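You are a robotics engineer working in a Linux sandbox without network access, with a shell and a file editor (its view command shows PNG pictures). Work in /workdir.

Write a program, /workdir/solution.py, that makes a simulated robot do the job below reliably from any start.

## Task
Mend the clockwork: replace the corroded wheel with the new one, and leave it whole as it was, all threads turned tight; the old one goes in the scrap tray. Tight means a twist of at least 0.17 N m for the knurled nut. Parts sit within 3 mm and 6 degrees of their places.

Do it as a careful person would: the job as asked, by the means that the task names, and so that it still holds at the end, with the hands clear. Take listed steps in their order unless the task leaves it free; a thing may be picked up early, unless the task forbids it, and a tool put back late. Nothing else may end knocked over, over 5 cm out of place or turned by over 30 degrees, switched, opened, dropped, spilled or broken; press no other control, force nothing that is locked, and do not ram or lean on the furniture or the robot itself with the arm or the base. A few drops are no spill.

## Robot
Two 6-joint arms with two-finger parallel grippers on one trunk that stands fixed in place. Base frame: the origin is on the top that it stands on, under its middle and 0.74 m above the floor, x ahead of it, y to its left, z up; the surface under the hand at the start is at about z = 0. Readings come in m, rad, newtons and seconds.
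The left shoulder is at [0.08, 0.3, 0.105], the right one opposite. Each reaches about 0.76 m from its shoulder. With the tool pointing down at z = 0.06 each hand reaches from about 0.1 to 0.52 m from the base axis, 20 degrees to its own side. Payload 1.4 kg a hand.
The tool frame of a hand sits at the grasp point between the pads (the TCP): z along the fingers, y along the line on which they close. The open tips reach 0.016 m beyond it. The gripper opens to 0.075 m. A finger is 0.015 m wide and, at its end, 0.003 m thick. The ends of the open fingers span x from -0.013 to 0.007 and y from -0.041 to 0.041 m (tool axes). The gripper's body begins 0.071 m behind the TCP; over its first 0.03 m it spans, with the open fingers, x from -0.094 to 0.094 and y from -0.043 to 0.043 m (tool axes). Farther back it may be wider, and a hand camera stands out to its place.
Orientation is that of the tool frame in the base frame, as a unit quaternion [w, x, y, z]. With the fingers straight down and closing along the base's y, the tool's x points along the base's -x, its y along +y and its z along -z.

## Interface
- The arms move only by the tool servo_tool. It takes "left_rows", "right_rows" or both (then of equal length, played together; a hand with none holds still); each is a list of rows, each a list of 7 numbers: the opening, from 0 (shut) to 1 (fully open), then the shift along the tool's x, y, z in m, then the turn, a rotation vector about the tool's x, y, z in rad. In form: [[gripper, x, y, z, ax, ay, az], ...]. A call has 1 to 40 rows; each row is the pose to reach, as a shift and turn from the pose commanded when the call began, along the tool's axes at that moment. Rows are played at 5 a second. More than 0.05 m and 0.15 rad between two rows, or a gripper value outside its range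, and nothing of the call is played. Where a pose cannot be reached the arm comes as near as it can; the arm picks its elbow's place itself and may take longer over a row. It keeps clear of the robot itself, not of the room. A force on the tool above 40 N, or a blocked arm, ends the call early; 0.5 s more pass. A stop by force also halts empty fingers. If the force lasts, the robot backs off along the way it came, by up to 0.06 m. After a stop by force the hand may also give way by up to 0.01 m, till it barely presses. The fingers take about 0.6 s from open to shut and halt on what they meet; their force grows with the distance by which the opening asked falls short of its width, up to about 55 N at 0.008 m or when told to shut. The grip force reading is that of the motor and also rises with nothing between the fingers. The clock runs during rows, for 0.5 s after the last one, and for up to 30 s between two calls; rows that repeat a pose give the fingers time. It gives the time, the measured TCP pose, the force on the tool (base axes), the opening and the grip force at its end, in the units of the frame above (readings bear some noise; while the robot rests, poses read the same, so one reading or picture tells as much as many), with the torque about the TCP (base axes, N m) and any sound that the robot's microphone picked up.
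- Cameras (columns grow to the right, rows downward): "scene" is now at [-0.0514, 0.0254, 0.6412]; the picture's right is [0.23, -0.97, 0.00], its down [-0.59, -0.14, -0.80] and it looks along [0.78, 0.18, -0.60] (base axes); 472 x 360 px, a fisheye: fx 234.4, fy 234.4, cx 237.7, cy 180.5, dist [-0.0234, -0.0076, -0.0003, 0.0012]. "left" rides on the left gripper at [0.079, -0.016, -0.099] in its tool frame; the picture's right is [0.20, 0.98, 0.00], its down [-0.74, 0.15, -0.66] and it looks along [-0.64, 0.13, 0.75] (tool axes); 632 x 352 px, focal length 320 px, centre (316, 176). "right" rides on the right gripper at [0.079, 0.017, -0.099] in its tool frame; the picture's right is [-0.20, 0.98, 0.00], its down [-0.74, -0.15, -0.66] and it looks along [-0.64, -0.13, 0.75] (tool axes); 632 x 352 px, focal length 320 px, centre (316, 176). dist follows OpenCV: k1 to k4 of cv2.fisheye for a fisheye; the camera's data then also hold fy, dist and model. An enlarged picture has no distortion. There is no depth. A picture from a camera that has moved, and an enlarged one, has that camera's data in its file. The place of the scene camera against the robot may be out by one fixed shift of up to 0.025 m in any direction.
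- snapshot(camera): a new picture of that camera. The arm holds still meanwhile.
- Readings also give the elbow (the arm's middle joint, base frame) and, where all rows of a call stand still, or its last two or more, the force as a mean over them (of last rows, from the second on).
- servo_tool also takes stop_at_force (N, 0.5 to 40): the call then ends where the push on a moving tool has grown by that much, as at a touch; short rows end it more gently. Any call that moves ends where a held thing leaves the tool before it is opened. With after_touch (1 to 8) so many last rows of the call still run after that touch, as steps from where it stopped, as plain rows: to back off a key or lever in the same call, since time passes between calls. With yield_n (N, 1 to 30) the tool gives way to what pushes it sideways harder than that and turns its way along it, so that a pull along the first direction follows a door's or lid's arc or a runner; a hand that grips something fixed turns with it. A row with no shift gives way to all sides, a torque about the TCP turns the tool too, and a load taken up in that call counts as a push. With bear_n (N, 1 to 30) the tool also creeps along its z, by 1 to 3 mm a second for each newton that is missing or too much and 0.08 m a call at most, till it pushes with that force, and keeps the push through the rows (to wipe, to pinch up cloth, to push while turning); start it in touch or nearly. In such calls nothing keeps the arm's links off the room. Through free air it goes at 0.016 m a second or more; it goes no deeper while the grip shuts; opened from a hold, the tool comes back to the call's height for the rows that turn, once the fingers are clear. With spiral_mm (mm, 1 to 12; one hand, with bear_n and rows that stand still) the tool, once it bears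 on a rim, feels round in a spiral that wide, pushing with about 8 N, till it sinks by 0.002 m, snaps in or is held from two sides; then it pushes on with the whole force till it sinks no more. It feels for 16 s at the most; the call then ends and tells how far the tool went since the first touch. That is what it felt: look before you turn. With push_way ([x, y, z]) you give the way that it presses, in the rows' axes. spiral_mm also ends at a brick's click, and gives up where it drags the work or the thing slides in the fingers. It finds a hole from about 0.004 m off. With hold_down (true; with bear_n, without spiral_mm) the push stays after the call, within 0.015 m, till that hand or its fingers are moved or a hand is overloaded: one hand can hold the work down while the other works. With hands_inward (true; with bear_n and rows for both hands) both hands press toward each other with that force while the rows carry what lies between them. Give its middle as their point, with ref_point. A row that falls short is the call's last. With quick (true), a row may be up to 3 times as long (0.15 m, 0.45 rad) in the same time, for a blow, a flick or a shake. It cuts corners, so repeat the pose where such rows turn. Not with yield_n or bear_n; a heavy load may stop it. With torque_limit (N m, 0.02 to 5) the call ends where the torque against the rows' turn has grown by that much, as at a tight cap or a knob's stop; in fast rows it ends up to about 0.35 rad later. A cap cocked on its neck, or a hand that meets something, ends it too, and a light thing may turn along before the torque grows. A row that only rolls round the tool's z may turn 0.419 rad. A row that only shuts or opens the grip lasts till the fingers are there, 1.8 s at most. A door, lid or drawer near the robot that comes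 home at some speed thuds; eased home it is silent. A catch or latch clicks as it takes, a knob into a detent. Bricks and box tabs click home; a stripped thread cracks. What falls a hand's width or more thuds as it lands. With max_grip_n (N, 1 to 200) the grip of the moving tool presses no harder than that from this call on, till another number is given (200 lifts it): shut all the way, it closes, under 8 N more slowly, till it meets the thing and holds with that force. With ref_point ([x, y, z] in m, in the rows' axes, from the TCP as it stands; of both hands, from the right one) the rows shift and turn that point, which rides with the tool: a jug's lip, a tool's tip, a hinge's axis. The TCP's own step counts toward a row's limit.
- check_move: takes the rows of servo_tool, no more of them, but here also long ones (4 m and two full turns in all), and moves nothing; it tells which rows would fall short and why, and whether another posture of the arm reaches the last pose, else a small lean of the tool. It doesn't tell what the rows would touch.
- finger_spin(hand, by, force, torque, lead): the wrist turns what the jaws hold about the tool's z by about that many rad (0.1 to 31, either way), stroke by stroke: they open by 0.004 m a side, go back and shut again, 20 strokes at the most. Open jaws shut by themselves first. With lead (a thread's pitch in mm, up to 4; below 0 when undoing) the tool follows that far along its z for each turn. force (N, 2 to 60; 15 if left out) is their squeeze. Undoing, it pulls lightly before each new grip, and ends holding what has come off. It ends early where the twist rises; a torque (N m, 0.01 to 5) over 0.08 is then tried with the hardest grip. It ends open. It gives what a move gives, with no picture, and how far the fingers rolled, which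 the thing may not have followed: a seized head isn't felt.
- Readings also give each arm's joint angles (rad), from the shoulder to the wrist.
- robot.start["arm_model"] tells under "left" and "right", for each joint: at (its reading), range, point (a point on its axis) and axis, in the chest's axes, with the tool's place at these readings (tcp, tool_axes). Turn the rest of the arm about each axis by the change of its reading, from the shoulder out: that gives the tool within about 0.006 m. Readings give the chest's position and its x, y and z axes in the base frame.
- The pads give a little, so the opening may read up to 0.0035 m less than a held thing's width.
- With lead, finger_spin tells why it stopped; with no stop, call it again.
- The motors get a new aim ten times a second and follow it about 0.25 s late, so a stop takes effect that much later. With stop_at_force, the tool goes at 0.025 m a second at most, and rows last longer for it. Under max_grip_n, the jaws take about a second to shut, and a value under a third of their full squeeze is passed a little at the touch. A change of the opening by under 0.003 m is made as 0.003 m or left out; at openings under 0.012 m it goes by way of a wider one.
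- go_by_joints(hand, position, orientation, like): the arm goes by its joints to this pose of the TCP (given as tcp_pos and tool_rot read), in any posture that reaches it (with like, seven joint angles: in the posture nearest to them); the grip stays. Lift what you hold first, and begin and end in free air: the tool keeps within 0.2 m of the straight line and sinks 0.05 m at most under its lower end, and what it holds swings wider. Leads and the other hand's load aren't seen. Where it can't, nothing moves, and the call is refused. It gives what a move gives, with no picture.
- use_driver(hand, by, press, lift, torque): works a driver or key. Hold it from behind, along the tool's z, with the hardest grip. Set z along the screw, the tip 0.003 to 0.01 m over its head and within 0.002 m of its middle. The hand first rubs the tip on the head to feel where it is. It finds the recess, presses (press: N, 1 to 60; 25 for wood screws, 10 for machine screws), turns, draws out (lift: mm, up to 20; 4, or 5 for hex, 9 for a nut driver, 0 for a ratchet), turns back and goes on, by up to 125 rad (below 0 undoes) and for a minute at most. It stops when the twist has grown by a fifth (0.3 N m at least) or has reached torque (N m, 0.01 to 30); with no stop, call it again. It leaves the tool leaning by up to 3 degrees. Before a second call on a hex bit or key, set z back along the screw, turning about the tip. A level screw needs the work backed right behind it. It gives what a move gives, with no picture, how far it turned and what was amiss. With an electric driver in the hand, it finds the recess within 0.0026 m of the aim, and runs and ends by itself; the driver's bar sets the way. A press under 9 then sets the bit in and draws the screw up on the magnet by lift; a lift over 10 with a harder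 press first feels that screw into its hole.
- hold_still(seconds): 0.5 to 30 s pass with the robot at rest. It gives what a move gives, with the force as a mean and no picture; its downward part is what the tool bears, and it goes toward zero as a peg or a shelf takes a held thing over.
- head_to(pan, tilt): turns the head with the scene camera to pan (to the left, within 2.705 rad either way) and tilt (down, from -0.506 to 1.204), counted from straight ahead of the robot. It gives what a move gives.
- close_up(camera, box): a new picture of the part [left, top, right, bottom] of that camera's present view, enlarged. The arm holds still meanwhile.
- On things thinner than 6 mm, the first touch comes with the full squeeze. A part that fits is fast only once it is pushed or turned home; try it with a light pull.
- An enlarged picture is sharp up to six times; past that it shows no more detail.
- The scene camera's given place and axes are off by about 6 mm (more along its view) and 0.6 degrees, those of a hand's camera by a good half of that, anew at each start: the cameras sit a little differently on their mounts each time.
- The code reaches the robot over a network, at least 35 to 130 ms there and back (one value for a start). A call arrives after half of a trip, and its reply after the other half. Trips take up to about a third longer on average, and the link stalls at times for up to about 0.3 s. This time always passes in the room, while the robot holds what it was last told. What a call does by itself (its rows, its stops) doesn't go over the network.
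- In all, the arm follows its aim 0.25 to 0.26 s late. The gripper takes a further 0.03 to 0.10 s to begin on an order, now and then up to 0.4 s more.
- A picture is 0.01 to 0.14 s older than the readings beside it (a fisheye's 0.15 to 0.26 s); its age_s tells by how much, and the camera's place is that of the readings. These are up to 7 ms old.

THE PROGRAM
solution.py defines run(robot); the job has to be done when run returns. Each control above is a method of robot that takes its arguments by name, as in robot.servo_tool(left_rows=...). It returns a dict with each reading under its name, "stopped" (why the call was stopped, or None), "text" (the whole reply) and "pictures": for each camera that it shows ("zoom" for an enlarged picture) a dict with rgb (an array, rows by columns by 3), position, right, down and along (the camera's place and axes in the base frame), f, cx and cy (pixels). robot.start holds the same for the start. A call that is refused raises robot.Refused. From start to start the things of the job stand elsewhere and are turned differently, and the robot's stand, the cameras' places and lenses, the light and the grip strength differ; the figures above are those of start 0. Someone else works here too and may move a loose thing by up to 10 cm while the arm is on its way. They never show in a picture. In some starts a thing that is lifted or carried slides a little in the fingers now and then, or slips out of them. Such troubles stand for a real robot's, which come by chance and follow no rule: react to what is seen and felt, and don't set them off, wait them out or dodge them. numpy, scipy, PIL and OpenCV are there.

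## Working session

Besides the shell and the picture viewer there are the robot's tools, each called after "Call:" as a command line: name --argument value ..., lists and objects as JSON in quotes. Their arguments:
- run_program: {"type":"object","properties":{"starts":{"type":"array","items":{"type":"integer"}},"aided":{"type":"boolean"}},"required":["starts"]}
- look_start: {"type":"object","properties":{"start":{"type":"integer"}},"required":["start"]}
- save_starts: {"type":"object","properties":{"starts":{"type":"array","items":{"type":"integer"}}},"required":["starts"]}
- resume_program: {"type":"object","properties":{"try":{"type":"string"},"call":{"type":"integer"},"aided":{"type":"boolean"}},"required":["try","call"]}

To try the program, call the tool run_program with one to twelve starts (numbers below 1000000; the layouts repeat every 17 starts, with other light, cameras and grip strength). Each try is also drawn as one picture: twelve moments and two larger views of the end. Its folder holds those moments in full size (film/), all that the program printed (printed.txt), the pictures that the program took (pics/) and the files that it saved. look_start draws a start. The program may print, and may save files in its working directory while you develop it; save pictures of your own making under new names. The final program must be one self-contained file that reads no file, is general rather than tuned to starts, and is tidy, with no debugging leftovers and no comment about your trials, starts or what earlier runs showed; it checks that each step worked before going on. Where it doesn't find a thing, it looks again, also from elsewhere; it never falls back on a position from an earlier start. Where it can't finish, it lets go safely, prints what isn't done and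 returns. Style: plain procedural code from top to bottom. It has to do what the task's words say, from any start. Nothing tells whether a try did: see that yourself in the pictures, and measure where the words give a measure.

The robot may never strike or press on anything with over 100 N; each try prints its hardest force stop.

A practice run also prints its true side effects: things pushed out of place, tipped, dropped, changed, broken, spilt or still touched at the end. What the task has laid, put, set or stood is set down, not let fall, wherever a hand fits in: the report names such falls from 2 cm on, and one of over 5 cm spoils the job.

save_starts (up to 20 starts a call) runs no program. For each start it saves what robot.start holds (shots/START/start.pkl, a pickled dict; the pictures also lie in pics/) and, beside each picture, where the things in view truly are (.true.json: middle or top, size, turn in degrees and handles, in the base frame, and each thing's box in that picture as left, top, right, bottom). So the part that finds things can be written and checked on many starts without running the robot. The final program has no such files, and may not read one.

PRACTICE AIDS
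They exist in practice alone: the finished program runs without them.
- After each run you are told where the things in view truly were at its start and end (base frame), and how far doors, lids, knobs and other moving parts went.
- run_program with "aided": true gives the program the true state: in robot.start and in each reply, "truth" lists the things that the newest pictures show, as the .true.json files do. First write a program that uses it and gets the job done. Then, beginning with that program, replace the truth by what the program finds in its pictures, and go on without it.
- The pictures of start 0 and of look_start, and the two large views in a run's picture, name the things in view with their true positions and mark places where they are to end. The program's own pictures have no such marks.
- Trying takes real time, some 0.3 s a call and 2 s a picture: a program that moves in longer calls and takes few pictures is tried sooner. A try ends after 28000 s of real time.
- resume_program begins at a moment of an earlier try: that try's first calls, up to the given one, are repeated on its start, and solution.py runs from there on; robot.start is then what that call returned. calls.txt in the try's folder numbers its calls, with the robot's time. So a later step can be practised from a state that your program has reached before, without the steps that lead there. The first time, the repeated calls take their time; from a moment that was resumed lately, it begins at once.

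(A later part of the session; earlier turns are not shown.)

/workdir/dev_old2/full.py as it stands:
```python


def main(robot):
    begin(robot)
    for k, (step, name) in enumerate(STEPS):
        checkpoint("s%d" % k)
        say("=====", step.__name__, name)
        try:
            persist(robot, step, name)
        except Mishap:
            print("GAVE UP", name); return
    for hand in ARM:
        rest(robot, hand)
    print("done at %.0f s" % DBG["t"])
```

```bash
cd /workdir/dev; cat arm.py scene.py
```

```text
# ---------------------------------------------------------------- the arms

JOINTS = [0, 1, 3, 4, 5, 6]
ARM = {}
WORLD = {}


class Mishap(Exception):
    """A step did not work out."""


def need(thing, complaint):
    if thing is None or thing is False or thing is np.False_:
        raise Mishap(complaint)
    return thing


def tool_reading(reply, hand):
    return frame(reply[hand + "_tcp_pos"], Rotation.from_quat(np.roll(reply[hand + "_tool_rot"], -1)).as_matrix())


def take_readings(reply):
    for hand, arm in ARM.items():
        q = np.array(reply[hand + "_joint angles"])[JOINTS]
        moved = np.abs(q - arm["q"])
        if moved.max() > 0.002:
            arm["P"][:6, :6] += np.diag(np.minimum(0.0015 + 0.03 * moved, 0.006) ** 2)
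        arm.update(q=q, read=tool_reading(reply, hand), width=reply[hand + "_grip_width"],
                   force=np.array(reply[hand + "_wrist_force"]), moment=np.array(reply[hand + "_moment"]))
    return reply


def set_up_arms(start):
    for hand in ("left", "right"):
        model, chest = start["arm_model"][hand], np.array(start["chest position"])
        home = frame(model["tcp"] + chest, Rotation.from_matrix(np.array(model["tool_axes"]).T).as_matrix())
        pic = start["pictures"][hand]
        mount = inv(tool_reading(start, hand)) @ view_of(pic)["pose"]
        ARM[hand] = {"at": np.array(model["at"])[JOINTS], "range": np.array(model["range"])[JOINTS],
                     "point": np.array(model["point"])[JOINTS] + chest, "axis": unit(np.array(model["axis"])[JOINTS]),
                     "home": home, "side": 1 if hand == "left" else -1, "resting": False, "adrift": False, "known": False,
                     "q": np.array(model["at"])[JOINTS], "grip": 1.0, "aim": tool_reading(start, hand),
                     "told mount": mount, "mount": mount, "error": np.zeros(9),
                     "lens": (pic["f"], np.array([pic["cx"], pic["cy"]]), pic["rgb"].shape[:2]),
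                     "P": np.diag(np.r_[np.radians([1.5, 1.2, 1.2, 2, 2, 2]), 0.011, 0.011, 0.002] ** 2)}
    take_readings(start)


def forward(hand, q):
    """Pose of the tool at the joint angles q, and its Jacobian in base axes."""
    arm = ARM[hand]
    T, points, axes = np.eye(4), [], []
    for point, axis, angle in zip(arm["point"], arm["axis"], q - arm["at"]):
        points.append(apply(T, point))
        axes.append(T[:3, :3] @ axis)
        R = rot(axis * angle)
        T = T @ frame(point - R @ point, R)
    T = T @ arm["home"]
    return T, np.vstack([np.cross(axes, T[:3, 3] - points).T, np.transpose(axes)])


def true_tool(hand, read=None):
    """Where the tool truly is: its reading, corrected by the learnt joint offsets and base shift."""
    arm = ARM[hand]
    q, error = arm["q"], arm["error"]
    return (frame(error[6:]) @ forward(hand, q + error[:6])[0] @ inv(forward(hand, q)[0])
            @ (arm["read"] if read is None else read))


def joints_for(hand, W, margin=0.02):
    """Joint readings that truly bring the tool to W, or None if it is out of reach."""
    arm = ARM[hand]
    W = frame(-arm["error"][6:]) @ W
    d = W[:3, 3] - 0.15 * W[:3, 2] - arm["point"][0]
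    q = arm["at"].copy()
    q[0] = np.arctan2(d[1], d[0]) * arm["axis"][0][2]
    R = forward(hand, q)[0][:3, :3].T @ W[:3, :3]
    q[5] = np.clip(np.arctan2(R[1, 0] - R[0, 1], R[0, 0] + R[1, 1]) * arm["axis"][5] @ arm["home"][:3, 2], -2, 2)
    lo, hi = arm["range"][:, 0] + margin + arm["error"][:6], arm["range"][:, 1] - margin + arm["error"][:6]
    lo[2] = 0.35
    scale = np.array([1, 1, 1, 0.2, 0.2, 0.2])
    for _ in range(25):
        T, J = forward(hand, q)
        e = np.r_[W[:3, 3] - T[:3, 3], rotvec(W[:3, :3] @ T[:3, :3].T)] * scale
        if np.linalg.norm(e) < 2e-5:
            return q - arm["error"][:6]
        J = J * scale[:, None]
        step = np.linalg.solve(J.T @ J + 1e-5 * np.eye(6), J.T @ e)
        q = np.clip(q + step * min(1.0, 0.5 / np.abs(step).max()), lo, hi)
    return None


def reading_for(hand, W):
    """The reading at which the tool truly stands at W, for a W near its present pose."""
    arm = ARM[hand]
    q = arm["q"].copy()
    offset = inv(forward(hand, q)[0]) @ arm["read"]
    goal = frame(-arm["error"][6:]) @ W @ inv(offset)
    for _ in range(8):
        T, J = forward(hand, q + arm["error"][:6])
        e = np.r_[goal[:3, 3] - T[:3, 3], rotvec(goal[:3, :3] @ T[:3, :3].T)]
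        q = q + np.linalg.solve(J.T @ J + 1e-6 * np.eye(6), J.T @ e)
    return forward(hand, q)[0] @ offset


def pointing(p, yaw, lean=0.0):
    """Tool pose at p, fingers down, camera looking toward yaw, finger tips leant that way by lean."""
    return frame(p, rot((0, 0, yaw)) @ rot((0, np.pi - lean, 0)))


def hold_here(robot, hand, reply):
    """Send the tool to where it is, so that its aim is known again."""
    ARM[hand].update(aim=ARM[hand]["read"], adrift=True)
    take_readings(robot.go_by_joints(hand=hand, position=list(map(float, reply[hand + "_tcp_pos"])),
                                     orientation=list(map(float, reply[hand + "_tool_rot"])),
                                     like=list(map(float, reply[hand + "_joint angles"]))))
    ARM[hand]["adrift"] = False


def rows_for(hand, poses, grips):
    return {hand + "_rows": [[float(g), *map(float, untwist(inv(ARM[hand]["aim"]) @ W))] for g, W in zip(grips, poses)]}


def play(robot, hand, poses, grips=None, **options):
    """Send the tool through these poses (as readings), one row each."""
    arm = ARM[hand]
    grips = [arm["grip"]] * len(poses) if grips is None else grips
    reply = take_readings(robot.servo_tool(**rows_for(hand, poses, grips), **options))
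    arm.update(aim=arm["read"] if reply["stopped"] else poses[-1], grip=grips[-1], resting=False)
    if "out of reach" in reply["text"]:
        hold_here(robot, hand, reply)
        raise Mishap("the arm fell short")
    need(not reply["stopped"] or "torque_limit" in options and "torque" in reply["stopped"], "the arm was stopped")
    return reply


def between(A, B, step=0.03, turn=0.13):
    d = untwist(inv(A) @ B)
    n = int(max(1, np.ceil(np.linalg.norm(d[:3]) / step), np.ceil(np.linalg.norm(d[3:]) / turn)))
    return [A @ twist(d * i / n) for i in range(1, n + 1)]


def move(robot, hand, W, step=0.03, width=None, **options):
    """Straight move to the true pose W nearby."""
    poses = between(ARM[hand]["aim"], reading_for(hand, W), step)
    return play(robot, hand, poses, None if width is None else [width / 0.075] * len(poses), **options)


def swing_path(hand, W):
    """Readings on the way to the true pose W, joint by joint at an even height."""
    q0, q1 = ARM[hand]["q"], need(joints_for(hand, W, 0.0), "it is out of reach")
    A, B = forward(hand, q0)[0], forward(hand, q1)[0]
    path = [forward(hand, q0 + t * (q1 - q0))[0] for t in np.linspace(0, 1, 41)]
    for t, T in zip(np.linspace(0, 1, 41), path):
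        T[2, 3] = max(T[2, 3], A[2, 3] + t * (B[2, 3] - A[2, 3]))
    d = np.array([untwist(inv(a) @ b) for a, b in zip(path, path[1:])])
    cost = np.r_[0, np.cumsum(np.maximum(np.linalg.norm(d[:, :3], axis=1) / 0.04,
                                         np.linalg.norm(d[:, 3:], axis=1) / 0.24))]
    poses = []
    for c in np.linspace(0, cost[-1], int(np.ceil(cost[-1] + 1e-6)) + 1)[1:]:
        i = min(np.searchsorted(cost, c, side="right") - 1, 39)
        poses.append(path[i] @ twist(d[i] * (c - cost[i]) / max(cost[i + 1] - cost[i], 1e-9)))
    return poses


def swing(robot, hand, W, width=None):
    """Longer move through free air to the true pose W."""
    poses = swing_path(hand, W)
    for i in range(0, len(poses), 40):
        part = poses[i:i + 40]
        reply = play(robot, hand, part, None if width is None else [width / 0.075] * len(part), quick=True)
    return reply


def passable(robot, hand, poses, width):
    """Whether the robot finds that it can swing to the first of these true poses and go on through the others."""
    path = swing_path(hand, poses[0])[::-2][::-1] + [forward(hand, joints_for(hand, W, 0.0))[0] for W in poses[1:]]
    return "every row is in reach" in robot.check_move(**rows_for(hand, path, [width / 0.075] * len(path)))["text"]


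def set_grip(robot, hand, width, rows=1, **options):
    return play(robot, hand, [ARM[hand]["aim"]] * rows, [width / 0.075] * rows, **options)


# ---------------------------------------------------------------- looking with a hand

def blank(view, Q):
    """Mark what lies behind these points, given in the camera's frame, as not seen."""
    cv2.fillConvexPoly(view["free"], cv2.convexHull(np.round(pixels(view, Q)).astype(np.int32)), 0)


def look(robot, hand, point=None, size=None):
    """A picture of the hand's camera, enlarged to a field of that size round a point if a size is given."""
    arm = ARM[hand]
    if size is None:
        view = view_of(robot.snapshot(camera=hand)["pictures"][hand])
    else:
        f, centre, (h, w) = arm["lens"]
        Q = apply(inv(true_tool(hand) @ arm["mount"]), point)
        half = np.array([w, h]) / h * np.clip(f * size / Q[2], h / 6, h) / 2
        u = np.clip(Q[:2] / Q[2] * f + centre, half, (w, h) - half)
        box = [float(x) for x in (*(u - half), *(u + half))]
        view = view_of(robot.close_up(camera=hand, box=box)["pictures"]["zoom"])
    view["read"] = view["pose"] @ inv(arm["told mount"])
    for hull in finger_hulls(arm["width"]):
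        blank(view, apply(inv(arm["mount"]), hull))
    view["free"] = cv2.erode(view["free"], np.ones((5, 5), np.uint8))
    return view


def camera_pose(hand, view):
    return true_tool(hand, view["read"]) @ ARM[hand]["mount"]


def calibrate_camera(hand, pic):
    """Find from the outline of the open fingers how the camera truly sits on the hand."""
    arm = ARM[hand]
    found = fit(view_of(pic), [(shape([finger_edges(0.075)]), np.eye(4))], inv(arm["told mount"]),
                spread(0.004, 0.01), tries=24)
    arm["mount"] = inv(found["pose"])
    return found["score"]


def movement_parts(but=None):
    return [(SHAPE["stand"], np.eye(4))] + [(SHAPE[name]["plain"] if name in NUTS else SHAPE[name], B)
                                            for name, B in WORLD["fitted"].items() if name != but]


def held_part(hand):
    if hand not in WORLD["held"]:
        return []
    name, B = WORLD["held"][hand]
    return [(SHAPE[name], inv(ARM[hand]["mount"]) @ B)]


def error_jacobian(hand, S):
    """How the pose S, as the hand's camera sees it, twists with the arm's errors."""
    T, J = forward(hand, ARM[hand]["q"] + ARM[hand]["error"][:6])
    J = np.c_[J, np.eye(6, 3)]
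    J[:3] += np.cross(J[3:].T, S[:3, 3] - T[:3, 3] - ARM[hand]["error"][6:]).T
    return -np.kron(np.eye(2), S[:3, :3].T) @ J


def sight_stand(hand, view):
    """Learn the arm's present error from where the stand shows in its camera. False if it doesn't show."""
    arm, S = ARM[hand], WORLD["stand"]
    G = error_jacobian(hand, S)
    T0 = inv(camera_pose(hand, view)) @ S
    for extra, tries in ((0.0, 6 if arm["known"] else 150), (1.0, 100)):
        P = arm["P"] + extra * np.diag(np.r_[np.radians(np.full(6, 0.7)), 0.005, 0.005, 0.0005] ** 2)
        C = G @ P @ G.T
        found = fit(view, movement_parts(), T0, C, held_part(hand), tries)
        if found["score"] > 0.52:
            break
    trace("stand", hand, view, found, movement_parts(), held_part(hand), T0)
    if found["score"] < 0.45 or found["count"] < 30:
        return False
    K = P @ G.T @ np.linalg.inv(C)
    for _ in range(4):
        arm["error"] = arm["error"] + K @ untwist(inv(S) @ camera_pose(hand, view) @ found["pose"])
    arm.update(P=P - K @ (C - found["cov"]) @ K.T, known=True)
    return True


def fit_part(view, name, T0, C, others=(), tries=6):
    """Fit a part that is expected at T0 in the camera's frame; if it fits poorly, try it turned about its axis."""
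    parts, turns = [(SHAPE[name], np.eye(4))], SHAPE[name]["turns"]
    found = fit(view, parts, T0, C, others, tries, turns if len(turns) <= 4 else (0.0,))
    if found["score"] < 0.6:
        again = fit(view, parts, T0, C, others, max(tries // 2, 60 // len(turns)), turns)
        found = max(found, again, key=lambda found: found["merit"])
    trace(name, "", view, found, parts, others, T0)
    return found


def in_axes(C, R):
    """The covariance C of a pose, given along the axes of a frame that is turned by R."""
    return np.kron(np.eye(2), R.T) @ C @ np.kron(np.eye(2), R)


def field(name):
    return None if name == "bridge" else 2.4 * SHAPE[name]["radius"] + 0.004


def gripping(hand):
    return abs(ARM[hand]["width"] - SHAPE[WORLD["held"][hand][0]]["width"] + 0.0013) < 0.0035


def sight_held(robot, hand):
    """See how the part sits between the fingers."""
    arm, (name, B) = ARM[hand], WORLD["held"][hand]
    need(gripping(hand), "it is not in the fingers")
    view = look(robot, hand, apply(true_tool(hand) @ B, (0, 0, 0.01)), field(name))
    for slid in (1, 4):
        C = in_axes(spread(np.array([0.0012 * slid, 0.0007, 0.0012 * slid]), (1, 2.5 * slid, 3)), B[:3, :3])
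        found = fit_part(view, name, inv(arm["mount"]) @ B, C, tries=4 * slid ** 2)
        if found["score"] > 0.55:
            break
    need(found["score"] > 0.45, "it doesn't show in the fingers")
    WORLD["held"][hand] = name, arm["mount"] @ found["pose"]
    return view


def sight_part(robot, hand, name, P, shift, tilt):
    """Where a part that is expected at P, give or take that shift and tilt, stands for this hand, or None."""
    size = None if name == "bridge" else field(name) + 4 * shift
    view = look(robot, hand, apply(P, (0, 0, 0.01)), size)
    camera = camera_pose(hand, view)
    others = [(part, inv(camera) @ WORLD["stand"] @ B) for part, B in movement_parts(name)[1:]]
    C = spread(np.array([shift, shift, 0.6 * shift]), (tilt, tilt, 4))
    found = fit_part(view, name, inv(camera) @ P, C, others, 6 if shift < 0.004 else 40)
    return camera @ found["pose"] if found["score"] > 0.5 and found["count"] > 25 else None


# ---------------------------------------------------------------- the table as the head sees it

CELL, PAD = 0.0016, 90
GRID = np.stack(np.meshgrid(np.arange(0.02, 0.57, CELL), np.arange(-0.54, 0.66, CELL), indexing="ij"), -1)


def top_view(views, z):
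    """The pictures laid on the level plane at height z, each cell from the picture that has it nearest its middle."""
    P = np.dstack([GRID, np.full(GRID.shape[:2], z)])
    rgb, best = np.zeros(P.shape, np.uint8), np.ones(P.shape[:2])
    for view in views:
        u = pixels(view, apply(inv(view["pose"]), P)).astype(np.float32)
        off = np.abs(2 * u / (np.array(view["free"].shape[::-1]) - 1) - 1).max(2)
        off[cv2.remap(view["free"], u[..., 0], u[..., 1], cv2.INTER_NEAREST) == 0] = 1
        rgb[off < best] = cv2.remap(view["rgb"], u[..., 0], u[..., 1], cv2.INTER_LINEAR)[off < best]
        best = np.minimum(best, off)
    return rgb


def edge_maps(rgb):
    """For 12 directions, how clearly an edge of the top view runs that way at each cell."""
    grad = gradients(rgb, 0.7)
    total = grad[..., 0] + grad[..., 2] + 1e-12
    clear = total / (total + 0.035 ** 2)
    maps = []
    for a in np.arange(12) * np.pi / 12:
        across = grad @ np.float32([np.cos(a) ** 2, -np.sin(2 * a), np.sin(a) ** 2])
        maps.append(np.pad(cv2.GaussianBlur(clear * (across / total) ** 6 - 0.2 * clear, (0, 0), 0.8), PAD))
    return maps


def match(maps, cells, stride, weights):
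    """At each place of the padded maps, the weighted sum of their values at these offsets from it."""
    h, w = np.array(maps[0].shape) - 2 * PAD
    score = np.zeros(maps[0][:h:stride, :w:stride].shape, np.float32)
    for m, (i, j), weight in zip(maps, np.clip(np.round(cells).astype(int) + PAD, 0, 2 * PAD), np.float32(weights)):
        score += weight * m[i:i + h:stride, j:j + w:stride]
    return score


def peaks(scores, count, apart):
    """Row, column and number of the highest values in a series of score maps, that many cells apart."""
    best, which = -np.inf, 0
    for k, score in enumerate(scores):
        which, best = np.where(score > best, k, which), np.maximum(best, score)
    found = []
    for _ in range(count):
        i, j = np.unravel_index(best.argmax(), best.shape)
        found.append((i, j, which[i, j]))
        cv2.circle(best, (int(j), int(i)), apart, -1, -1)
    return found


def way_of(rows, columns):
    return np.round(np.arctan2(columns, rows) * 12 / np.pi).astype(int) % 12


def scan(views, E, yaws, count):
    """The likeliest places (x, y, yaw) on the table for the level edges E."""
    stride = 1 if len(yaws) == 1 else 2
    level = np.round(E[:, 2] / 0.012)
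    maps = {k: edge_maps(top_view(views, E[level == k, 2].mean())) for k in set(level)}
    turned = [(E[:, :3] @ rot((0, 0, yaw)).T, E[:, 3:] @ rot((0, 0, yaw)).T) for yaw in yaws]
    scores = (match([maps[k][way] for k, way in zip(level, way_of(t[:, 0], t[:, 1]))], p[:, :2] / CELL, stride, np.ones(len(E)))
              for p, t in turned)
    return [(*GRID[i * stride, j * stride], yaws[k]) for i, j, k in peaks(scores, count, 12 // stride)]


def drafts(view, name, point, up, sizes, others):
    """Rough fits of a part that lies either way up along up, about as far off as point (both in the camera's frame)."""
    plain, (cone, count, spins, radius) = SHAPE[name]["plain"], SHAPE[name]["search"]
    rough, coarse = (shrunk_view(view, k * radius * point[2] / (view["f"] * SHAPE[name]["radius"])) for k in (1, 1.7))
    maps, found = edge_maps(rough["rgb"]), []
    for side in (1, -1):
        guesses = []
        for k, spin in product(np.arange(0.5, count), np.arange(spins) * np.pi / spins):
            tilt = np.arccos(1 - k / count * (1 - np.cos(cone))) * np.array([np.cos(2.4 * k), np.sin(2.4 * k), 0])
            T = frame(point, tipping((0, 0, 1), side * up) @ rot(tilt)) @ flat(0, 0, 0, spin) @ inv(MIDDLE)
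            E = outline(plain, inv(T)[:3, 3])
            _, u, n = normals(rough, E[~hidden(E[:, :3], inv(T)[:3, 3], plain, -0.0004)], T)
            ways = way_of(n[:, 0], -n[:, 1])
            weights = np.bincount(ways // 2)[ways // 2] ** -0.5
            guesses += [(T, size, ways, (u - pixels(rough, point))[:, ::-1], weights / (weights.sum() + 3)) for size in sizes]
        scores = (match([maps[way] for way in ways], u * size, 1, weights) for _, size, ways, u, weights in guesses)
        for i, j, k in peaks(scores, 4, radius // 2):
            T, size = guesses[k][:2]
            p = np.r_[((j, i) - rough["c"]) / rough["f"], 1] * point[2] / size
            T = frame(p, tipping(unit(point), unit(p)) @ T[:3, :3]) @ inv(MIDDLE)
            C = along_ray(T, 0.04 * p[2], spread(0.001, (6, 6, 0.1 + 3 * (spins > 1))))
            found.append(fit(coarse, [(plain, np.eye(4))], T, C, others))
    return sorted(found, key=lambda found: -found["even"])


def detailed(view, name, draft, others):
    """The fit of a part's whole shape, however it is turned about its axis, near a rough pose."""
    C = along_ray(draft, 0.015 * draft[2, 3], spread(0.0006, 3))
    return fit(view, [(SHAPE[name], np.eye(4))], draft, C, others, 2 + 8 // len(SHAPE[name]["turns"]), SHAPE[name]["turns"])


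def tray_in(views):
    """Pose of the floor of the red scrap tray, or None."""
    rgb = top_view(views, 0.016).astype(np.float32)
    r, g, b = np.moveaxis(rgb + 10, 2, 0)
    red = (r > 1.7 * g) & (g - b < 0.25 * (r - b))
    area = cv2.blur(np.float32(1.4 * red - 0.4 * rgb.any(2)), (int(0.115 / CELL),) * 2)
    return flat(*GRID[area > area.max() - 0.005].mean(0), 0.004) if area.max() > 0.3 else None


def bare_table(views):
    """Mask of the cells where the table is bare."""
    rgb = top_view(views, 0.0)
    colour = cv2.GaussianBlur(np.log(rgb.astype(np.float32) + 10), (0, 0), 1.5)
    tint = colour - colour.mean(2, keepdims=True)
    grad = gradients(rgb, 1.0)
    bare = (np.linalg.norm(tint - np.median(tint, (0, 1)), axis=2) < 0.15) & (grad[..., 0] + grad[..., 2] < 0.08 ** 2)
    bare = cv2.erode((bare & rgb.any(2)).astype(np.uint8), np.ones((5, 5), np.uint8))
    _, label, stats, _ = cv2.connectedComponentsWithStats(bare, connectivity=4)
    return (bare > 0) & (stats[label, cv2.CC_STAT_AREA] * CELL ** 2 > 0.03)


def changes(now, before, where):
    """The places (x, y) within the mask where, at which two top views differ."""
    ratio = np.log((now + np.float32(20)) / (before + np.float32(20)))
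    changed = where & (np.linalg.norm(ratio - np.median(ratio, (0, 1)), axis=2) > 0.25)
    changed = cv2.GaussianBlur(np.float32(changed), (0, 0), 6)
    return [GRID[i, j] for i, j, _ in peaks([changed], 20, 35) if changed[i, j] > 0.35]
```

```bash
cd /workdir/dev; cat plan.py dbg.py full.py mk
```

```text
# ---------------------------------------------------------------- choosing a hand, a grip and a place

TRAVEL_Z = 0.14
LEANS = (0.0, 0.15, 0.3, 0.45, 0.6, -0.3)
SPINS = np.arange(24) * np.pi / 12


def wrapped(angle):
    return (angle + np.pi) % (2 * np.pi) - np.pi


def yaw_of(T):
    return np.arctan2(T[1, 0], T[0, 0])


def heading(W):
    """The way that the camera of a tool at W looks."""
    return np.arctan2(-W[0, 1], W[1, 1])


def from_base(hand, p):
    return np.asarray(p)[..., :2] - ARM[hand]["point"][0][:2]


def bearing(hand, p):
    return np.arctan2(*from_base(hand, p)[::-1])


def distance(hand, p):
    return np.linalg.norm(from_base(hand, p), axis=-1)


def raised(W, by):
    return frame((0, 0, by)) @ W


def backed(W, by):
    return W @ frame((0, 0, -by))


def by_attempt(choices):
    """The choices in an order that begins with another one at each attempt."""
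    k = WORLD["attempt"] % len(choices)
    return choices[k:] + choices[:k]


def seat(name):
    return WORLD["stand"] @ frame(SEAT[name])


def goal_of(name):
    return WORLD["tray"] if name == "old wheel" else seat(name)


def lowest(name, P):
    return apply(P, SHAPE[name]["surface"])[:, 2].min()


def opening(name):
    return SHAPE[name]["width"] + 0.014


def on_pin(name, P):
    return np.linalg.norm((P - seat(name))[:2, 3]) < 0.005


def clearance(name, P):
    """How far a part that stands at P has to rise to be free."""
    return SHAPE[name]["pin"] + 0.006 - (P - seat(name))[2, 3] if on_pin(name, P) else 0.03


def overhead(hand, W, z=TRAVEL_Z, margin=0.04):
    """The pose W at height z, leant outward as little as the arm needs to reach it, or None."""
    x, y = unit(from_base(hand, W[:3, 3]))
    for lean in np.arange(0, 0.65, 0.1):
        H = frame((W[0, 3], W[1, 3], z), rot((y * lean, -x * lean, 0)) @ W[:3, :3])
        if hand in WORLD["held"]:
            name, B = WORLD["held"][hand]
            H = raised(H, max(0.11 - lowest(name, H @ B), 0))
        if joints_for(hand, H, margin) is not None:
            return H
    return None


def in_the_way(name, P):
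    """Points on the stand and the other parts that the gripper has to clear when it holds that part at P."""
    things = [(part, WORLD["stand"] @ B) for part, B in movement_parts(name)]
    things += [(SHAPE[other], Q) for other, Q in WORLD["loose"].items() if other != name]
    points = np.vstack([apply(Q, part["surface"]) for part, Q in things]
                       + [apply(WORLD["stand"], oblong(0.11, 0.06, 0.026, 30, 16)[:, :3])])
    apart = np.linalg.norm(points[:, :2] - P[:2, 3], axis=1)
    own = SHAPE[name]["radius"] + 0.002 if on_pin(name, P) else 0.0
    return points[(apart > own) & (apart < 0.2) & (points[:, 2] > lowest(name, P) + 0.002)]


def clutter(name, P):
    """Points over the places near a part at P where the table is taken up by things of unknown height."""
    cells = GRID[::5, ::5][~(WORLD["bare"] | taken_up(0.015))[::5, ::5]]
    cells = cells[np.linalg.norm(cells - P[:2, 3], axis=1) < 0.2]
    return np.vstack([np.c_[cells, np.full(len(cells), z)] for z in (0.015, 0.045, 0.11)])


def touches(W, width, points):
    """How many of the points lie in or close to the gripper, open by that width, at W."""
    x, y, z = apply(inv(W), points).T
    up = 0.018 - z
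    fingers = (up > 0) & (x < 0.012) & (x > -0.0135 - 0.87 * up) & (np.abs(y) < width / 2 + 0.007 + 0.35 * up)
    return np.sum(fingers & (z > -0.063) | (z <= -0.063) & (np.abs(x) < 0.105) & (np.abs(y) < 0.055))


def lowest_corner(W, width):
    corners = np.array([(0.005, width / 2 + 0.003, 0.016), (-0.0085, width / 2 + 0.003, 0.016), (0.105, 0.055, -0.063),
                        (-0.105, 0.055, -0.063)])
    return apply(W, np.r_[corners, corners * (1, -1, 1)])[:, 2].min()


def cramped(hand, W):
    """Whether a low tool at W would meet the foot of its own arm or the trunk."""
    p = W[:3, 3] - ARM[hand]["error"][6:]
    aside = ARM[hand]["side"] * wrapped(heading(W) - bearing(hand, p))
    foot = 0.105 if 0.5 < aside < 1.0 else 0.16 if abs(aside) > 0.75 else 0.19
    trunk = 0.115 if -0.1 < aside < 1.0 else 0.15
    return p[2] < 0.09 and (distance(hand, p) < foot or np.linalg.norm(p[:2]) < trunk)


def usual_hold(name, lean, spin=0.0, under=False):
    """Pose of a part in the tool's frame when it is taken with that lean, by its top or by its underside."""
    grasp = frame((0, 0, SHAPE[name]["pads"][under]), rot((np.pi * under, 0, 0)))
    return inv(grasp @ pointing((0, 0, 0.004 * min(abs(lean), 0.6)), spin, lean) @ frame((0.002, 0, -0.01)))


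def in_reach(hand, name, P, W, margin):
    """Whether the arm gets down to the tool pose W, and up from there with the part that is at P."""
    return (all(joints_for(hand, raised(W, up), margin) is not None for up in (clearance(name, P), 0))
            and overhead(hand, W) is not None)


def tool_for(hand, name, P, B, margin=0.04):
    """A tool pose within reach at which the part, held at B, stands at P, or None. Round parts may spin."""
    if distance(hand, P[:3, 3]) > 0.57:
        return None
    ahead = bearing(hand, P[:3, 3]) - heading(P @ inv(B))
    points = in_the_way(name, P)
    spins = ahead + ARM[hand]["side"] * np.array(by_attempt([0, 0.4, -0.4, 0.8, -0.8]) + [1.2, -1.2, 1.6, -1.6])
    for spin in [0.0] if name == "bridge" else spins:
        W = flat(*P[:3, 3], spin) @ frame(-P[:3, 3]) @ P @ inv(B)
        if not cramped(hand, W) and not touches(W, opening(name), points) and in_reach(hand, name, P, W, margin):
            return W
    return None


def suits(hand, name, B, margin):
    """Whether a part that is held at B can go straight to where it belongs."""
    if B[2, 2] > -0.75 or name == "bridge" and abs(B[1, 0]) < 0.95:
        return False
    return tool_for(hand, name, goal_of(name), B, margin) is not None


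def good_holds(name):
    """The hands, leans and spins of the holds from which a part can go straight to where it belongs."""
    hands = nut_grip(name)[:1] if name in NUTS else ARM
    return [(hand, lean, spin) for lean in LEANS for hand in hands for spin in SPINS[[6, 18] if name == "bridge" else [0]]
            if suits(hand, name, usual_hold(name, lean, spin), 0.09)]


def grips(name, P):
    """The hands and tool poses within reach for taking a part at P, the handiest first."""
    good, hard, soft, floor = good_holds(name), in_the_way(name, P), clutter(name, P), lowest(name, P)
    rng, options = np.random.default_rng(WORLD["attempt"]), []
    for under, lean, spin in product((False, True), LEANS + (1.07, -1.07) * (name in NUTS), SPINS):
        W = P @ inv(usual_hold(name, lean, spin, under))
        if W[2, 2] > -0.55 or lowest_corner(W, opening(name)) < floor or under and name == "bridge" and abs(np.sin(spin)) > 0.3:
            continue
        touched = touches(W, opening(name), hard)
        cost = (np.arccos(-W[2, 2].clip(-1)) ** 2 + lean ** 2 + 0.5 * under + 1.5 * (touched > 0) + 0.02 * touched
                + min(0.002 * touches(W, opening(name), soft), 0.1) + 0.08 * WORLD["attempt"] * rng.random())
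        for hand in ARM:
            far, aside = distance(hand, P[:3, 3]), wrapped(heading(W) - bearing(hand, P[:3, 3]))
            relay = under or (hand, lean, spin * (name == "bridge")) not in good
            if far < 0.6:
                options.append((cost + 0.06 * aside ** 2 + 0.3 * cramped(hand, W) + 0.8 * relay
                                + 0.5 * max(far, distance(hand, goal_of(name)[:3, 3])), hand, W))
    options.sort(key=lambda option: option[0])
    return ((hand, W) for _, hand, W in options if in_reach(hand, name, P, W, 0.07))


def footprint(name):
    """Circles (x, radius) that cover a part."""
    if name == "bridge":
        return [(0.0, 0.04)] + [(x, 0.014) for x in (-0.09, -0.065, -0.04, 0.04, 0.065, 0.09)]
    return [(0.0, SHAPE[name]["radius"])]


def under_parts(margin):
    """Mask of the cells that the loose parts cover."""
    mask = np.zeros(GRID.shape[:2], bool)
    for name, P in WORLD["loose"].items():
        for x, r in footprint(name):
            mask |= np.linalg.norm(GRID - apply(P @ MIDDLE, (x, 0, 0))[:2], axis=2) < r + margin
    return mask


def taken_up(margin):
    """Mask of the cells that the stand and the loose parts cover."""
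    local = apply(inv(WORLD["stand"]), np.dstack([GRID, np.zeros(GRID.shape[:2])]))
    return (np.abs(local[..., :2]) < np.add((0.115, 0.065), margin)).all(2) | under_parts(margin)


def stance(name, B):
    """How a part that is held at B is set on the table: level, or if held side on, so tilted that it tips level."""
    if abs(B[2, 2]) > 0.75:
        return np.eye(4)
    return inv(usual_hold(name, 0.5 * np.sign(B[0, 2] * B[2, 2]), 0.0, bool(B[2, 2] > 0))) @ B


def free_place(hand):
    """A pose on the bare table for the part in this hand, from which it can be brought to where it belongs."""
    name, B = WORLD["held"][hand]
    bare = WORLD["bare"] & ~taken_up(0.0) & (np.linalg.norm(GRID - WORLD["tray"][:2, 3], axis=2) > 0.08)
    room = cv2.distanceTransform(np.pad(bare, 1).astype(np.uint8), cv2.DIST_L2, 5)[1:-1, 1:-1] * CELL
    spots = GRID[::6, ::6].reshape(-1, 2)
    out, radius, options = from_base(hand, spots), distance(hand, spots), []
    inner = np.min([distance(other, spots) for other in ARM] + [np.linalg.norm(spots, axis=1)], 0)
    for turn in (0, 0.5, -0.5, 1, -1, 1.5, -1.5) if name == "bridge" else (0,):
        yaw = np.arctan2(out[:, 1], out[:, 0]) + turn - heading(inv(B))
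        gap = np.full(len(spots), 1.0)
        for x, r in footprint(name):
            i, j = np.round((spots + x * np.c_[np.cos(yaw), np.sin(yaw)] - GRID[0, 0]) / CELL).astype(int).T
            gap = np.minimum(gap, room[np.clip(i, 0, len(room) - 1), np.clip(j, 0, room.shape[1] - 1)] - r)
        cost = (np.linalg.norm(spots - goal_of(name)[:2, 3], axis=1) + 6 * np.maximum(0.035 - gap, 0) + 0.02 * abs(turn)
                + 2 * np.maximum(radius - 0.34, 0) + 3 * np.maximum(0.24 - inner, 0) + 3 * np.maximum(spots[:, 0] - 0.36, 0))
        options += list(np.c_[cost, spots, yaw][(gap > 0.016) & (radius < 0.44) & (inner > 0.18)])
    good, places = good_holds(name)[:4], []
    for _, x, y, yaw in sorted(options, key=lambda option: option[0])[:400]:
        P = flat(x, y, 0, yaw) @ stance(name, B)
        if tool_for(hand, name, P, B, 0.12) is not None:
            places.append(P)
            if any(tool_for(other, name, flat(x, y, 0, yaw), usual_hold(name, lean, spin), 0.12) is not None
                   for other, lean, spin in good):
                return P
    return need(next(iter(places), None), "there is no room to set it down")


def nut_pose(name, yaw, lean, rise):
    return flat(*seat(name)[:3, 3] + (0, 0, rise), yaw) @ inv(usual_hold(name, lean))


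def nut_grip(name, hands=("left", "right")):
    """The hand, the lean and the range of headings that give the longest strokes on a nut."""
    P, best = seat(name), (0.0, None)
    for hand in hands:
        ahead, far = bearing(hand, P[:3, 3]), distance(hand, P[:3, 3])
        for lean in LEANS[:4] if far < 0.52 else ():
            span = 0.0
            while span < 1.99 and all(joints_for(hand, nut_pose(name, ahead + s, lean, rise), margin) is not None
                                      for s, rise, margin in ((span + 0.1, 0.02, 0.01), (-span - 0.1, 0.008, 0.05))):
                span += 0.1
            if span - lean - far > best[0] and tool_for(hand, name, P, usual_hold(name, lean), 0.07) is not None:
                best = (span - lean - far, (hand, lean, ahead - span, ahead + span))
            if span > 1.7:
                break
    return need(best[1], "it is out of reach")


def vantages(point):
    """The hands and tool poses from which their cameras see a point on the table."""
    for hand in sorted(ARM, key=lambda hand: distance(hand, point)):
        for aside in by_attempt([0.0, 0.8, -0.8, 1.5, -1.5]) if distance(hand, point) < 0.62 else ():
            way = bearing(hand, point) + aside * ARM[hand]["side"]
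            out = from_base(hand, point) - 0.08 * np.array([np.cos(way), np.sin(way)])
            p = np.minimum(ARM[hand]["point"][0][:2] + unit(out) * min(np.linalg.norm(out), 0.35), (0.35, 1))
            W = overhead(hand, pointing((*p, 0), np.arctan2(*(point[:2] - p)[::-1])))
            if W is not None:
                yield hand, W


def meeting(giver, taker):
    """Level tool poses at which one hand holds out a part, top first, and the other takes it crosswise."""
    name, B = WORLD["held"][giver]
    side = ARM[giver]["side"]
    for yaw in by_attempt([0.0, 0.15, -0.15]) + [0.3, -0.3, 0.45, -0.45, 0.6, -0.6]:
        R = (pointing((0, 0, 0), yaw - side * np.pi / 2, np.pi / 2) @ flat(0, 0, 0, side * np.pi / 2))[:3, :3]
        G = frame((0.22, 0.02 * side, 0.22), tipping(R @ B[:3, 2], R[:, 2]) @ R)
        W = crosswise(name, G @ B)
        if all(joints_for(hand, T, 0.12) is not None for hand, T in ((giver, G), (taker, W), (taker, backed(W, 0.07)))):
            return G
    raise Mishap("the hands cannot meet")


def crosswise(name, P):
    """The tool pose, camera below, that takes by its top a part which is held out at P."""
    return P @ inv(usual_hold(name, 0.0, np.arctan2(P[2, 1], P[2, 0])))


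import pickle, time, os
np.set_printoptions(precision=4, suppress=True, linewidth=170)
DBG = {"n": 0, "f": open("trace.txt", "w"), "log": [], "t": 0}


def say(*a):
    print("[%d %.0fs]" % (len(DBG["log"]), DBG["t"]), *a, file=DBG["f"], flush=True)


def trace(tag, hand, view, found, parts, others, T0):
    DBG["n"] += 1
    im = view["rgb"].copy()
    im[view["free"] == 0] = im[view["free"] == 0] // 2 + np.array([0, 0, 50], np.uint8)
    E = seen_edges(view, parts, found["pose"], others)
    for p in pixels(view, apply(found["pose"], E[:, :3])):
        cv2.circle(im, tuple(np.round(p * 16).astype(int)), 10, (255, 0, 0), -1, cv2.LINE_AA, 4)
    cv2.putText(im, "%s %.2f" % (tag, found["score"]), (3, 28), 0, 0.45, (255, 255, 0), 1)
    cv2.imwrite("v%03d.jpg" % DBG["n"], im[:, :, ::-1], [cv2.IMWRITE_JPEG_QUALITY, 92])
    D = inv(T0) @ found["pose"]
    ref = inv(T0)[:3, 3] + 0.13 * inv(T0)[:3, 2] if tag == "stand" else np.zeros(3)
    say("v%03d" % DBG["n"], tag, hand, "s %.2f n %d" % (found["score"], found["count"]), "d", ((apply(D, ref) - ref) * 1000).round(1), np.degrees(rotvec(D[:3, :3])).round(1))
    pickle.dump({"tag": tag, "hand": hand, "call": len(DBG["log"]), "found": found, "T0": T0, "others": others, "parts": parts, "free": np.packbits(view["free"]),
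                 "png": cv2.imencode(".png", view["rgb"])[1], "pic": DBG.get("pic"), "ARM": ARM, "WORLD": WORLD}, open("v%03d.pkl" % DBG["n"], "wb"))


class Log:
    def __init__(s, robot):
        s.r = robot; s.start = robot.start; s.Refused = robot.Refused

    def __getattr__(s, name):
        f = getattr(s.r, name)

        def g(**k):
            t = time.time(); r = f(**k)
            rr = {a: b for a, b in r.items() if a != 'pictures'}
            rr['pictures'] = {c: {a: b for a, b in p.items() if a != 'rgb'} for c, p in r.get('pictures', {}).items()}
            if rr['pictures']: DBG["pic"] = list(rr['pictures'].values())[0]
            DBG["log"].append((len(DBG["log"]) + 1, name, k, rr, time.time() - t)); DBG["t"] = r.get("time_s", DBG["t"])
            if r["stopped"]: say("STOPPED", name, r["stopped"])
            extra = [l for l in r["text"].split("\n") if not l.startswith(("left_", "right_", "time_s", "chest", "head pan", "left joints", "right joints"))]
            if extra and name not in ("snapshot", "close_up"): say(name, " | ".join(extra))
            return r
        return g


def state(hand, tag=""):
    a = ARM[hand]; W = true_tool(hand)
    say(tag, hand, "stand-frame", (apply(inv(WORLD["stand"]), W[:3, 3]) * 1000).round(1), "lag", ((a["read"] - a["aim"])[:3, 3] * 1000).round(1),
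        "tilt", np.degrees(W[:2, 2]).round(1), "q6 %.2f" % a["q"][5], "F", a["force"], "M", a["moment"], "w", a["width"])


def checkpoint(name):
    pickle.dump((ARM, WORLD), open("ck_%d_%s.pkl" % (len(DBG["log"]), name), "wb"))


def restore(path):
    a, w = pickle.load(open(path, "rb")); ARM.update(a); WORLD.update(w)


def run(robot):
    try:
        main(Log(robot))
    finally:
        pickle.dump(DBG["log"], open("log.pkl", "wb"))


def restore_v(robot, path):
    d = pickle.load(open(path, "rb")); ARM.update(d["ARM"]); WORLD.update(d["WORLD"])
    if "left_tcp_pos" in robot.start:
        take_readings(robot.start)
        for a in ARM.values(): a["aim"] = a["read"]; a["grip"] = a["width"] / 0.075


def main(robot, first=0):
    if not first:
        begin(robot)
    for k, (step, name) in enumerate(STEPS):
        if k < first: continue
        checkpoint("s%d" % k)
        say("=====", step.__name__, name)
        if not persist(robot, step, name):
            print("GAVE UP", name); return
    for hand in ARM:
        rest(robot, hand)
    print("done at %.0f s" % DBG["t"])
#!/bin/sh
cd /workdir/dev; cat vis.py fit.py shapes.py arm.py scene.py plan.py job.py dbg.py $1 > ../solution.py; python3 -m py_compile ../solution.py
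```

```bash
cd /workdir/dev; sed -n 1,330p job.py
```

```text
# ---------------------------------------------------------------- going about

def other_hand(hand):
    return "right" if hand == "left" else "left"


def rise(robot, hand):
    W = true_tool(hand)
    if W[2, 3] < TRAVEL_Z - 0.006:
        move(robot, hand, need(overhead(hand, W, margin=0.0), "there is no way up"))


def rest(robot, hand):
    """Fold an arm out to its side."""
    if not ARM[hand]["resting"]:
        rise(robot, hand)
        way = 1.4 * ARM[hand]["side"]
        x, y = ARM[hand]["point"][0][:2] + 0.19 * np.array([np.cos(way), np.sin(way)])
        reply = swing(robot, hand, pointing((x, y, 0.155), way))
        if ARM[hand]["adrift"]:
            hold_here(robot, hand, reply)
        ARM[hand]["resting"] = True


def make_way(robot, hand):
    rest(robot, other_hand(hand))
    rise(robot, hand)


def travel(robot, hand, W, width=None, z=TRAVEL_Z):
    """Bring the tool over the pose W, with the other arm out of the way."""
    make_way(robot, hand)
    swing(robot, hand, need(overhead(hand, W, z, 0.02), "it is out of reach"), width)


def lag(hand):
    """How far the tool is from where it was sent, which tells how hard it presses."""
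    return (ARM[hand]["read"] - ARM[hand]["aim"])[:3, 3]


def creep(robot, hand, W, step=0.03):
    """A straight move that has to end without pressing hard on anything."""
    move(robot, hand, W, step)
    need(np.linalg.norm(lag(hand)) < 0.016, "something is in the way")


def nudge(robot, hand, shift, turn=(0, 0, 0), about=(0, 0, 0), step=0.03):
    """Send the tool on from where it was last sent, by a shift and a turn about a point."""
    D = frame(np.add(about, shift), rot(turn)) @ frame(np.negative(about))
    creep(robot, hand, D @ true_tool(hand, ARM[hand]["aim"]), step)


def ease(robot, hand):
    """Take back most of the push and twist with which the tool bears on something."""
    arm = ARM[hand]
    play(robot, hand, between(arm["aim"], arm["aim"] @ twist(0.65 * untwist(inv(arm["aim"]) @ arm["read"]))))


def trim(robot, hand, W):
    """Make up for what the soft arm falls short of the pose W."""
    for _ in range(3):
        short = (W - true_tool(hand))[:3, 3]
        if not 0.001 < np.linalg.norm(short) < 0.008 or np.linalg.norm(lag(hand)) > 0.007:
            break
        nudge(robot, hand, 0.8 * short)
    need(np.linalg.norm((W - true_tool(hand))[:3, 3]) < 0.0055, "the fingers do not get round it")


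# ---------------------------------------------------------------- searching

def holder(name):
    return next((hand for hand, (held, _) in WORLD["held"].items() if held == name), None)


def note(name, P):
    """Keep in mind where a part was seen, fitted or loose. P is None if it was not seen."""
    WORLD["loose"].pop(name, None)
    WORLD["fitted"].pop(name, None)
    WORLD["last seen"][name] = need(P, "it is not where it was")[:3, 3]
    B = inv(WORLD["stand"]) @ P
    up = B[2, 3] - SEAT[name][2]
    if np.linalg.norm(B[:2, 3] - SEAT[name][:2]) < 0.003 and B[2, 2] > 0.99 and abs(up) < 0.003 + THREAD * (name in NUTS):
        WORLD["fitted"][name] = raised(flat(*SEAT[name], yaw_of(B)), max(up, 0) * (name in NUTS))
    else:
        WORLD["loose"][name] = P


def head_zoom(robot, point, size):
    pic = WORLD["lens"]
    Q = apply(inv(WORLD["head"] @ view_of(pic)["pose"]), point)
    half = max(pic["f"] * size / 2 / np.linalg.norm(Q), 30)
    u = unit(Q[:2]) * np.arccos(unit(Q)[2]) * pic["f"] + (pic["cx"], pic["cy"])
    u = np.clip(u, half, np.array(pic["rgb"].shape[1::-1]) - half)
    box = [float(x) for x in (*(u - half), *(u + half))]
    view = view_of(robot.close_up(camera="scene", box=box)["pictures"]["zoom"])
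    view["pose"] = WORLD["head"] @ view["pose"]
    return view


def survey(robot, pan):
    """With both arms out of the way, enlarged pictures of the whole table."""
    for hand in ARM:
        rest(robot, hand)
    robot.head_to(pan=pan, tilt=0.95)
    WORLD["lens"] = robot.snapshot(camera="scene")["pictures"]["scene"]
    return [head_zoom(robot, (x, y, 0), 0.43) for x in (0.19, 0.39) for y in (-0.33, 0.03, 0.39)]


def find_stand(robot, views):
    """Find the stand, and from its size in the picture how high the head's camera truly is."""
    E = [oblong(0.0999, 0.0499, 0.0267, 16, 8), oblong(0.1101, 0.0598, 0.0215, 12, 6)]
    if "bridge" in WORLD["fitted"]:
        E += [oblong(0.0999, 0.0119, 0.085, 12, 1), ring(0.026, 0.098, n=20)]
    for x, y, yaw in scan(views, np.vstack(E), np.arange(0, np.pi, 0.04), 3):
        view = head_zoom(robot, (x, y, 0.05), 0.27)
        T0 = inv(view["pose"]) @ flat(x, y, 0, yaw)
        found = fit(view, movement_parts(), T0, along_ray(T0, 0.018, spread(0.005, (0.8, 0.8, 2.5))), tries=24, turns=(0, np.pi))
        trace("head stand", "", view, found, movement_parts(), (), T0)
        if found["score"] > 0.45:
            S = view["pose"] @ found["pose"]
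            if WORLD["stand"] is None:
                WORLD["head"] = raised(WORLD["head"], -S[2, 3])
                for view in views:
                    view["pose"] = raised(view["pose"], -S[2, 3])
            S = flat(*S[:2, 3], 0, yaw_of(S))
            if WORLD["stand"] is None or np.abs(untwist(inv(WORLD["stand"]) @ S) / (1, 1, 1, 1, 1, 5)).max() > 0.003:
                WORLD["stand"] = S
            return True
    return False


def overlook(robot):
    """Look over the table for the stand, the tray and the bare places. Returns the pictures."""
    for pan in (0.0, 0.3, -0.3):
        views = survey(robot, pan)
        tray = tray_in(views) if find_stand(robot, views) else None
        if tray is not None:
            WORLD.update(tray=tray, bare=bare_table(views), doubt=False)
            WORLD.setdefault("at first", top_view(views, 0.008))
            return views
    raise Mishap("the stand or the scrap tray is nowhere to be seen")


def is_corroded(view, T):
    u = np.round(pixels(view, apply(T, ring(0.026, 0.011)[:, :3]))).astype(int)
    u = np.clip(u, 0, np.array(view["free"].shape[::-1]) - 1)
    r, g, _ = np.median(view["rgb"][u[:, 1], u[:, 0]], 0)
    return g > 1.15 * r


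def find_spare(robot, views):
    """The pose of the new wheel if the head sees it stand on the table, else None."""
    best = (0.45, None)
    for x, y, _ in scan(views, ring(SHAPE["new wheel"]["radius"] - 0.001, 0.011), [0], 8):
        view = head_zoom(robot, (x, y, 0.01), field("new wheel"))
        T0 = inv(view["pose"]) @ flat(x, y, 0)
        found = fit_part(view, "new wheel", T0, along_ray(T0, 0.008, spread(0.002, (6, 6, 4))), tries=12)
        if found["score"] > best[0] and not is_corroded(view, found["pose"]):
            best = (found["score"], view["pose"] @ found["pose"])
        if best[0] > 0.6:
            break
    return best[1]


def identify(robot, hand, name, point, up):
    """The pose of a part that lies any way up near a point, as this hand sees it, or None."""
    return None


def examine(robot, name, point):
    """Bring a hand's camera to a point on the table and look for a part there. Its pose, or None."""
    for hand, W in vantages(point):
        meet_stand(robot, hand)
        make_way(robot, hand)
        if passable(robot, hand, [W], ARM[hand]["width"]):
            swing(robot, hand, W)
            return identify(robot, hand, name, point, (0, 0, 1))
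    return None


def search(robot, name):
    """Look for a part where the table has changed, and then all over it."""
    views = overlook(robot)
    P = None if name in WORLD["last seen"] else find_spare(robot, views)
    last = WORLD["last seen"].get(name, WORLD["stand"][:3, 3])
    suspects = changes(top_view(views, 0.008), WORLD["at first"], ~WORLD["bare"] & ~under_parts(0.012))
    all_over = [np.array(p) for p in product((0.15, 0.27, 0.39, 0.51), np.arange(-0.6, 0.7, 0.15))]
    say("search", name, "last", last, "suspects", np.round(suspects, 3).tolist())
    for places in (suspects, all_over):
        for x, y in sorted(places, key=lambda p: np.linalg.norm(p - last[:2])):
            P = examine(robot, name, np.array([x, y, 0.015])) if P is None else P
    note(name, need(P, "it is nowhere to be seen"))
    say("found", name, untwist(P), "stand", untwist(WORLD["stand"]), "tray", WORLD["tray"][:2, 3])


# ---------------------------------------------------------------- taking and setting down

def meet_stand(robot, hand):
    """Let a hand that has not seen the stand yet have a look at the whole of it, if it is near enough."""
    S = WORLD["stand"]
    out = from_base(hand, S[:3, 3])
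    if not ARM[hand]["known"] and np.linalg.norm(out) < 0.58:
        yaw = yaw_of(S) + np.pi / 2
        yaw += np.pi * (np.cos(yaw - bearing(hand, S[:3, 3])) < 0)
        p = S[:2, 3] - 0.035 * np.array([np.cos(yaw), np.sin(yaw)]) - unit(out) * max(np.linalg.norm(out) - 0.4, 0)
        travel(robot, hand, pointing((*p, 0), yaw), None, 0.16)
        check_stand(robot, hand)


def check_stand(robot, hand, view=None):
    WORLD["doubt"] = not sight_stand(hand, view or look(robot, hand))
    need(not WORLD["doubt"], "the stand is not where it was")


def reach_fitted(robot, hand, name, W):
    """Bring the open fingers round a part of the movement."""
    meet_stand(robot, hand)
    travel(robot, hand, W, opening(name))
    check_stand(robot, hand)
    creep(robot, hand, raised(W, 0.018))
    check_stand(robot, hand)
    creep(robot, hand, W, 0.01)
    check_stand(robot, hand)
    trim(robot, hand, W)


def close_in(robot, hand, name, P, W):
    """Bring the open fingers to the pose W round the part at P, following it by eye. Returns where it is."""
    for shift, tilt, back, step in ((0.012, 5, 0.045, 0.02), (0.003, 3, 0.02, 0.02), (0.002, 2, 0.0, 0.01), (0.002, 2, 0.0, None)):
        seen = sight_part(robot, hand, name, P, shift, tilt)
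        if not holder(name):
            note(name, seen)
        R = tipping(P[:3, 2], need(seen, "it is not where it was")[:3, 2])
        if name == "bridge":
            R = rot(seen[:3, 2] * wrapped(2 * yaw_of(inv(frame(R=R) @ P) @ seen)) / 2) @ R
        W, P = frame(seen[:3, 3], R if step else None) @ frame(-P[:3, 3]) @ W, seen
        if step:
            creep(robot, hand, backed(W, back), step)
    trim(robot, hand, W)
    return P


def draw_off(robot, hand):
    """Raise a held part straight up till it is free of its pin or of the table."""
    name, B = WORLD["held"][hand]
    W = true_tool(hand)
    up = min(clearance(name, W @ B) + 0.003, TRAVEL_Z - W[2, 3])
    if up > 0:
        move(robot, hand, raised(W, up), 0.01)


def lift(robot, hand, name, P):
    """Shut the fingers on the part at P and lift it."""
    set_grip(robot, hand, 0)
    WORLD["loose"].pop(name, None)
    WORLD["fitted"].pop(name, None)
    WORLD["held"][hand] = name, inv(true_tool(hand)) @ P
    state(hand, "shut on " + name)
    need(gripping(hand), "it is not in the fingers")
    draw_off(robot, hand)
    sight_held(robot, hand)
    rise(robot, hand)
    return hand


def take(robot, name):
    """Pick a part up with the handiest grip that the robot can get to. Returns the hand."""
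    P = WORLD["loose"][name] if name in WORLD["loose"] else WORLD["stand"] @ WORLD["fitted"][name]
    for hand, W in islice(grips(name, P), 80):
        meet_stand(robot, hand)
        make_way(robot, hand)
        if passable(robot, hand, [overhead(hand, W), raised(W, 0.03), W], opening(name)):
            say("take", name, hand, untwist(inv(W) @ P), "aside %.2f" % wrapped(heading(W) - bearing(hand, P[:3, 3])))
            if name in WORLD["fitted"]:
                reach_fitted(robot, hand, name, W)
                return lift(robot, hand, name, P)
            travel(robot, hand, W, opening(name))
            return lift(robot, hand, name, close_in(robot, hand, name, P, W))
    raise Mishap("it is out of reach")


def hold_aloft(robot, hand):
    p = np.array([0.24, 0.16 * ARM[hand]["side"], 0])
    travel(robot, hand, pointing(p, bearing(hand, p)), z=0.2)


def hand_over(robot, giver):
    """Pass a part that is held by its underside to the other hand, which takes it by its top. Returns that hand."""
    name, taker = WORLD["held"][giver][0], other_hand(giver)
    meet_stand(robot, taker)
    hold_aloft(robot, giver)
    swing(robot, giver, meeting(giver, taker))
    sight_held(robot, giver)
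    P = true_tool(giver) @ WORLD["held"][giver][1]
    try:
        swing(robot, taker, backed(crosswise(name, P), 0.07), opening(name))
        P = need(identify(robot, taker, name, apply(P, MIDDLE[:3, 3]), P[:3, 2]), "the other hand does not see it")
        need(P[:3, 2] @ true_tool(taker)[:3, 2] < -0.9, "it does not face the other hand")
        P = close_in(robot, taker, name, P, crosswise(name, P))
        set_grip(robot, taker, 0)
        state(taker, "shut on " + name)
        need(abs(ARM[taker]["width"] - SHAPE[name]["width"] + 0.0013) < 0.002, "the other hand misses it")
        WORLD["held"] = {taker: (name, inv(true_tool(taker)) @ P)}
    finally:
        empty = giver if taker in WORLD["held"] else taker
        set_grip(robot, empty, opening(name), 2)
        if np.linalg.norm((true_tool(giver) - true_tool(taker))[:3, 3]) < 0.08:
            move(robot, empty, backed(true_tool(empty, ARM[empty]["aim"]), 0.06), 0.015)
    hold_aloft(robot, taker)
    sight_held(robot, taker)
    return taker


def in_hand(robot, name):
    """Get a part into a hand, turning it over if it lies upside down. Returns the hand."""
    hand = holder(name) or take(robot, name)
    return hand_over(robot, hand) if WORLD["held"][hand][1][2, 2] > 0.75 else hand


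def let_go(robot, hand):
    """Ease the pressure, open the fingers and draw them up. Returns where the part was left."""
    name, B = WORLD["held"][hand]
    P = true_tool(hand) @ B
    ease(robot, hand)
    set_grip(robot, hand, opening(name))
    del WORLD["held"][hand]
    WORLD["last seen"][name] = P[:3, 3]
    nudge(robot, hand, (0, 0, min(0.025, 0.132 - true_tool(hand)[2, 3])), step=0.013)
```

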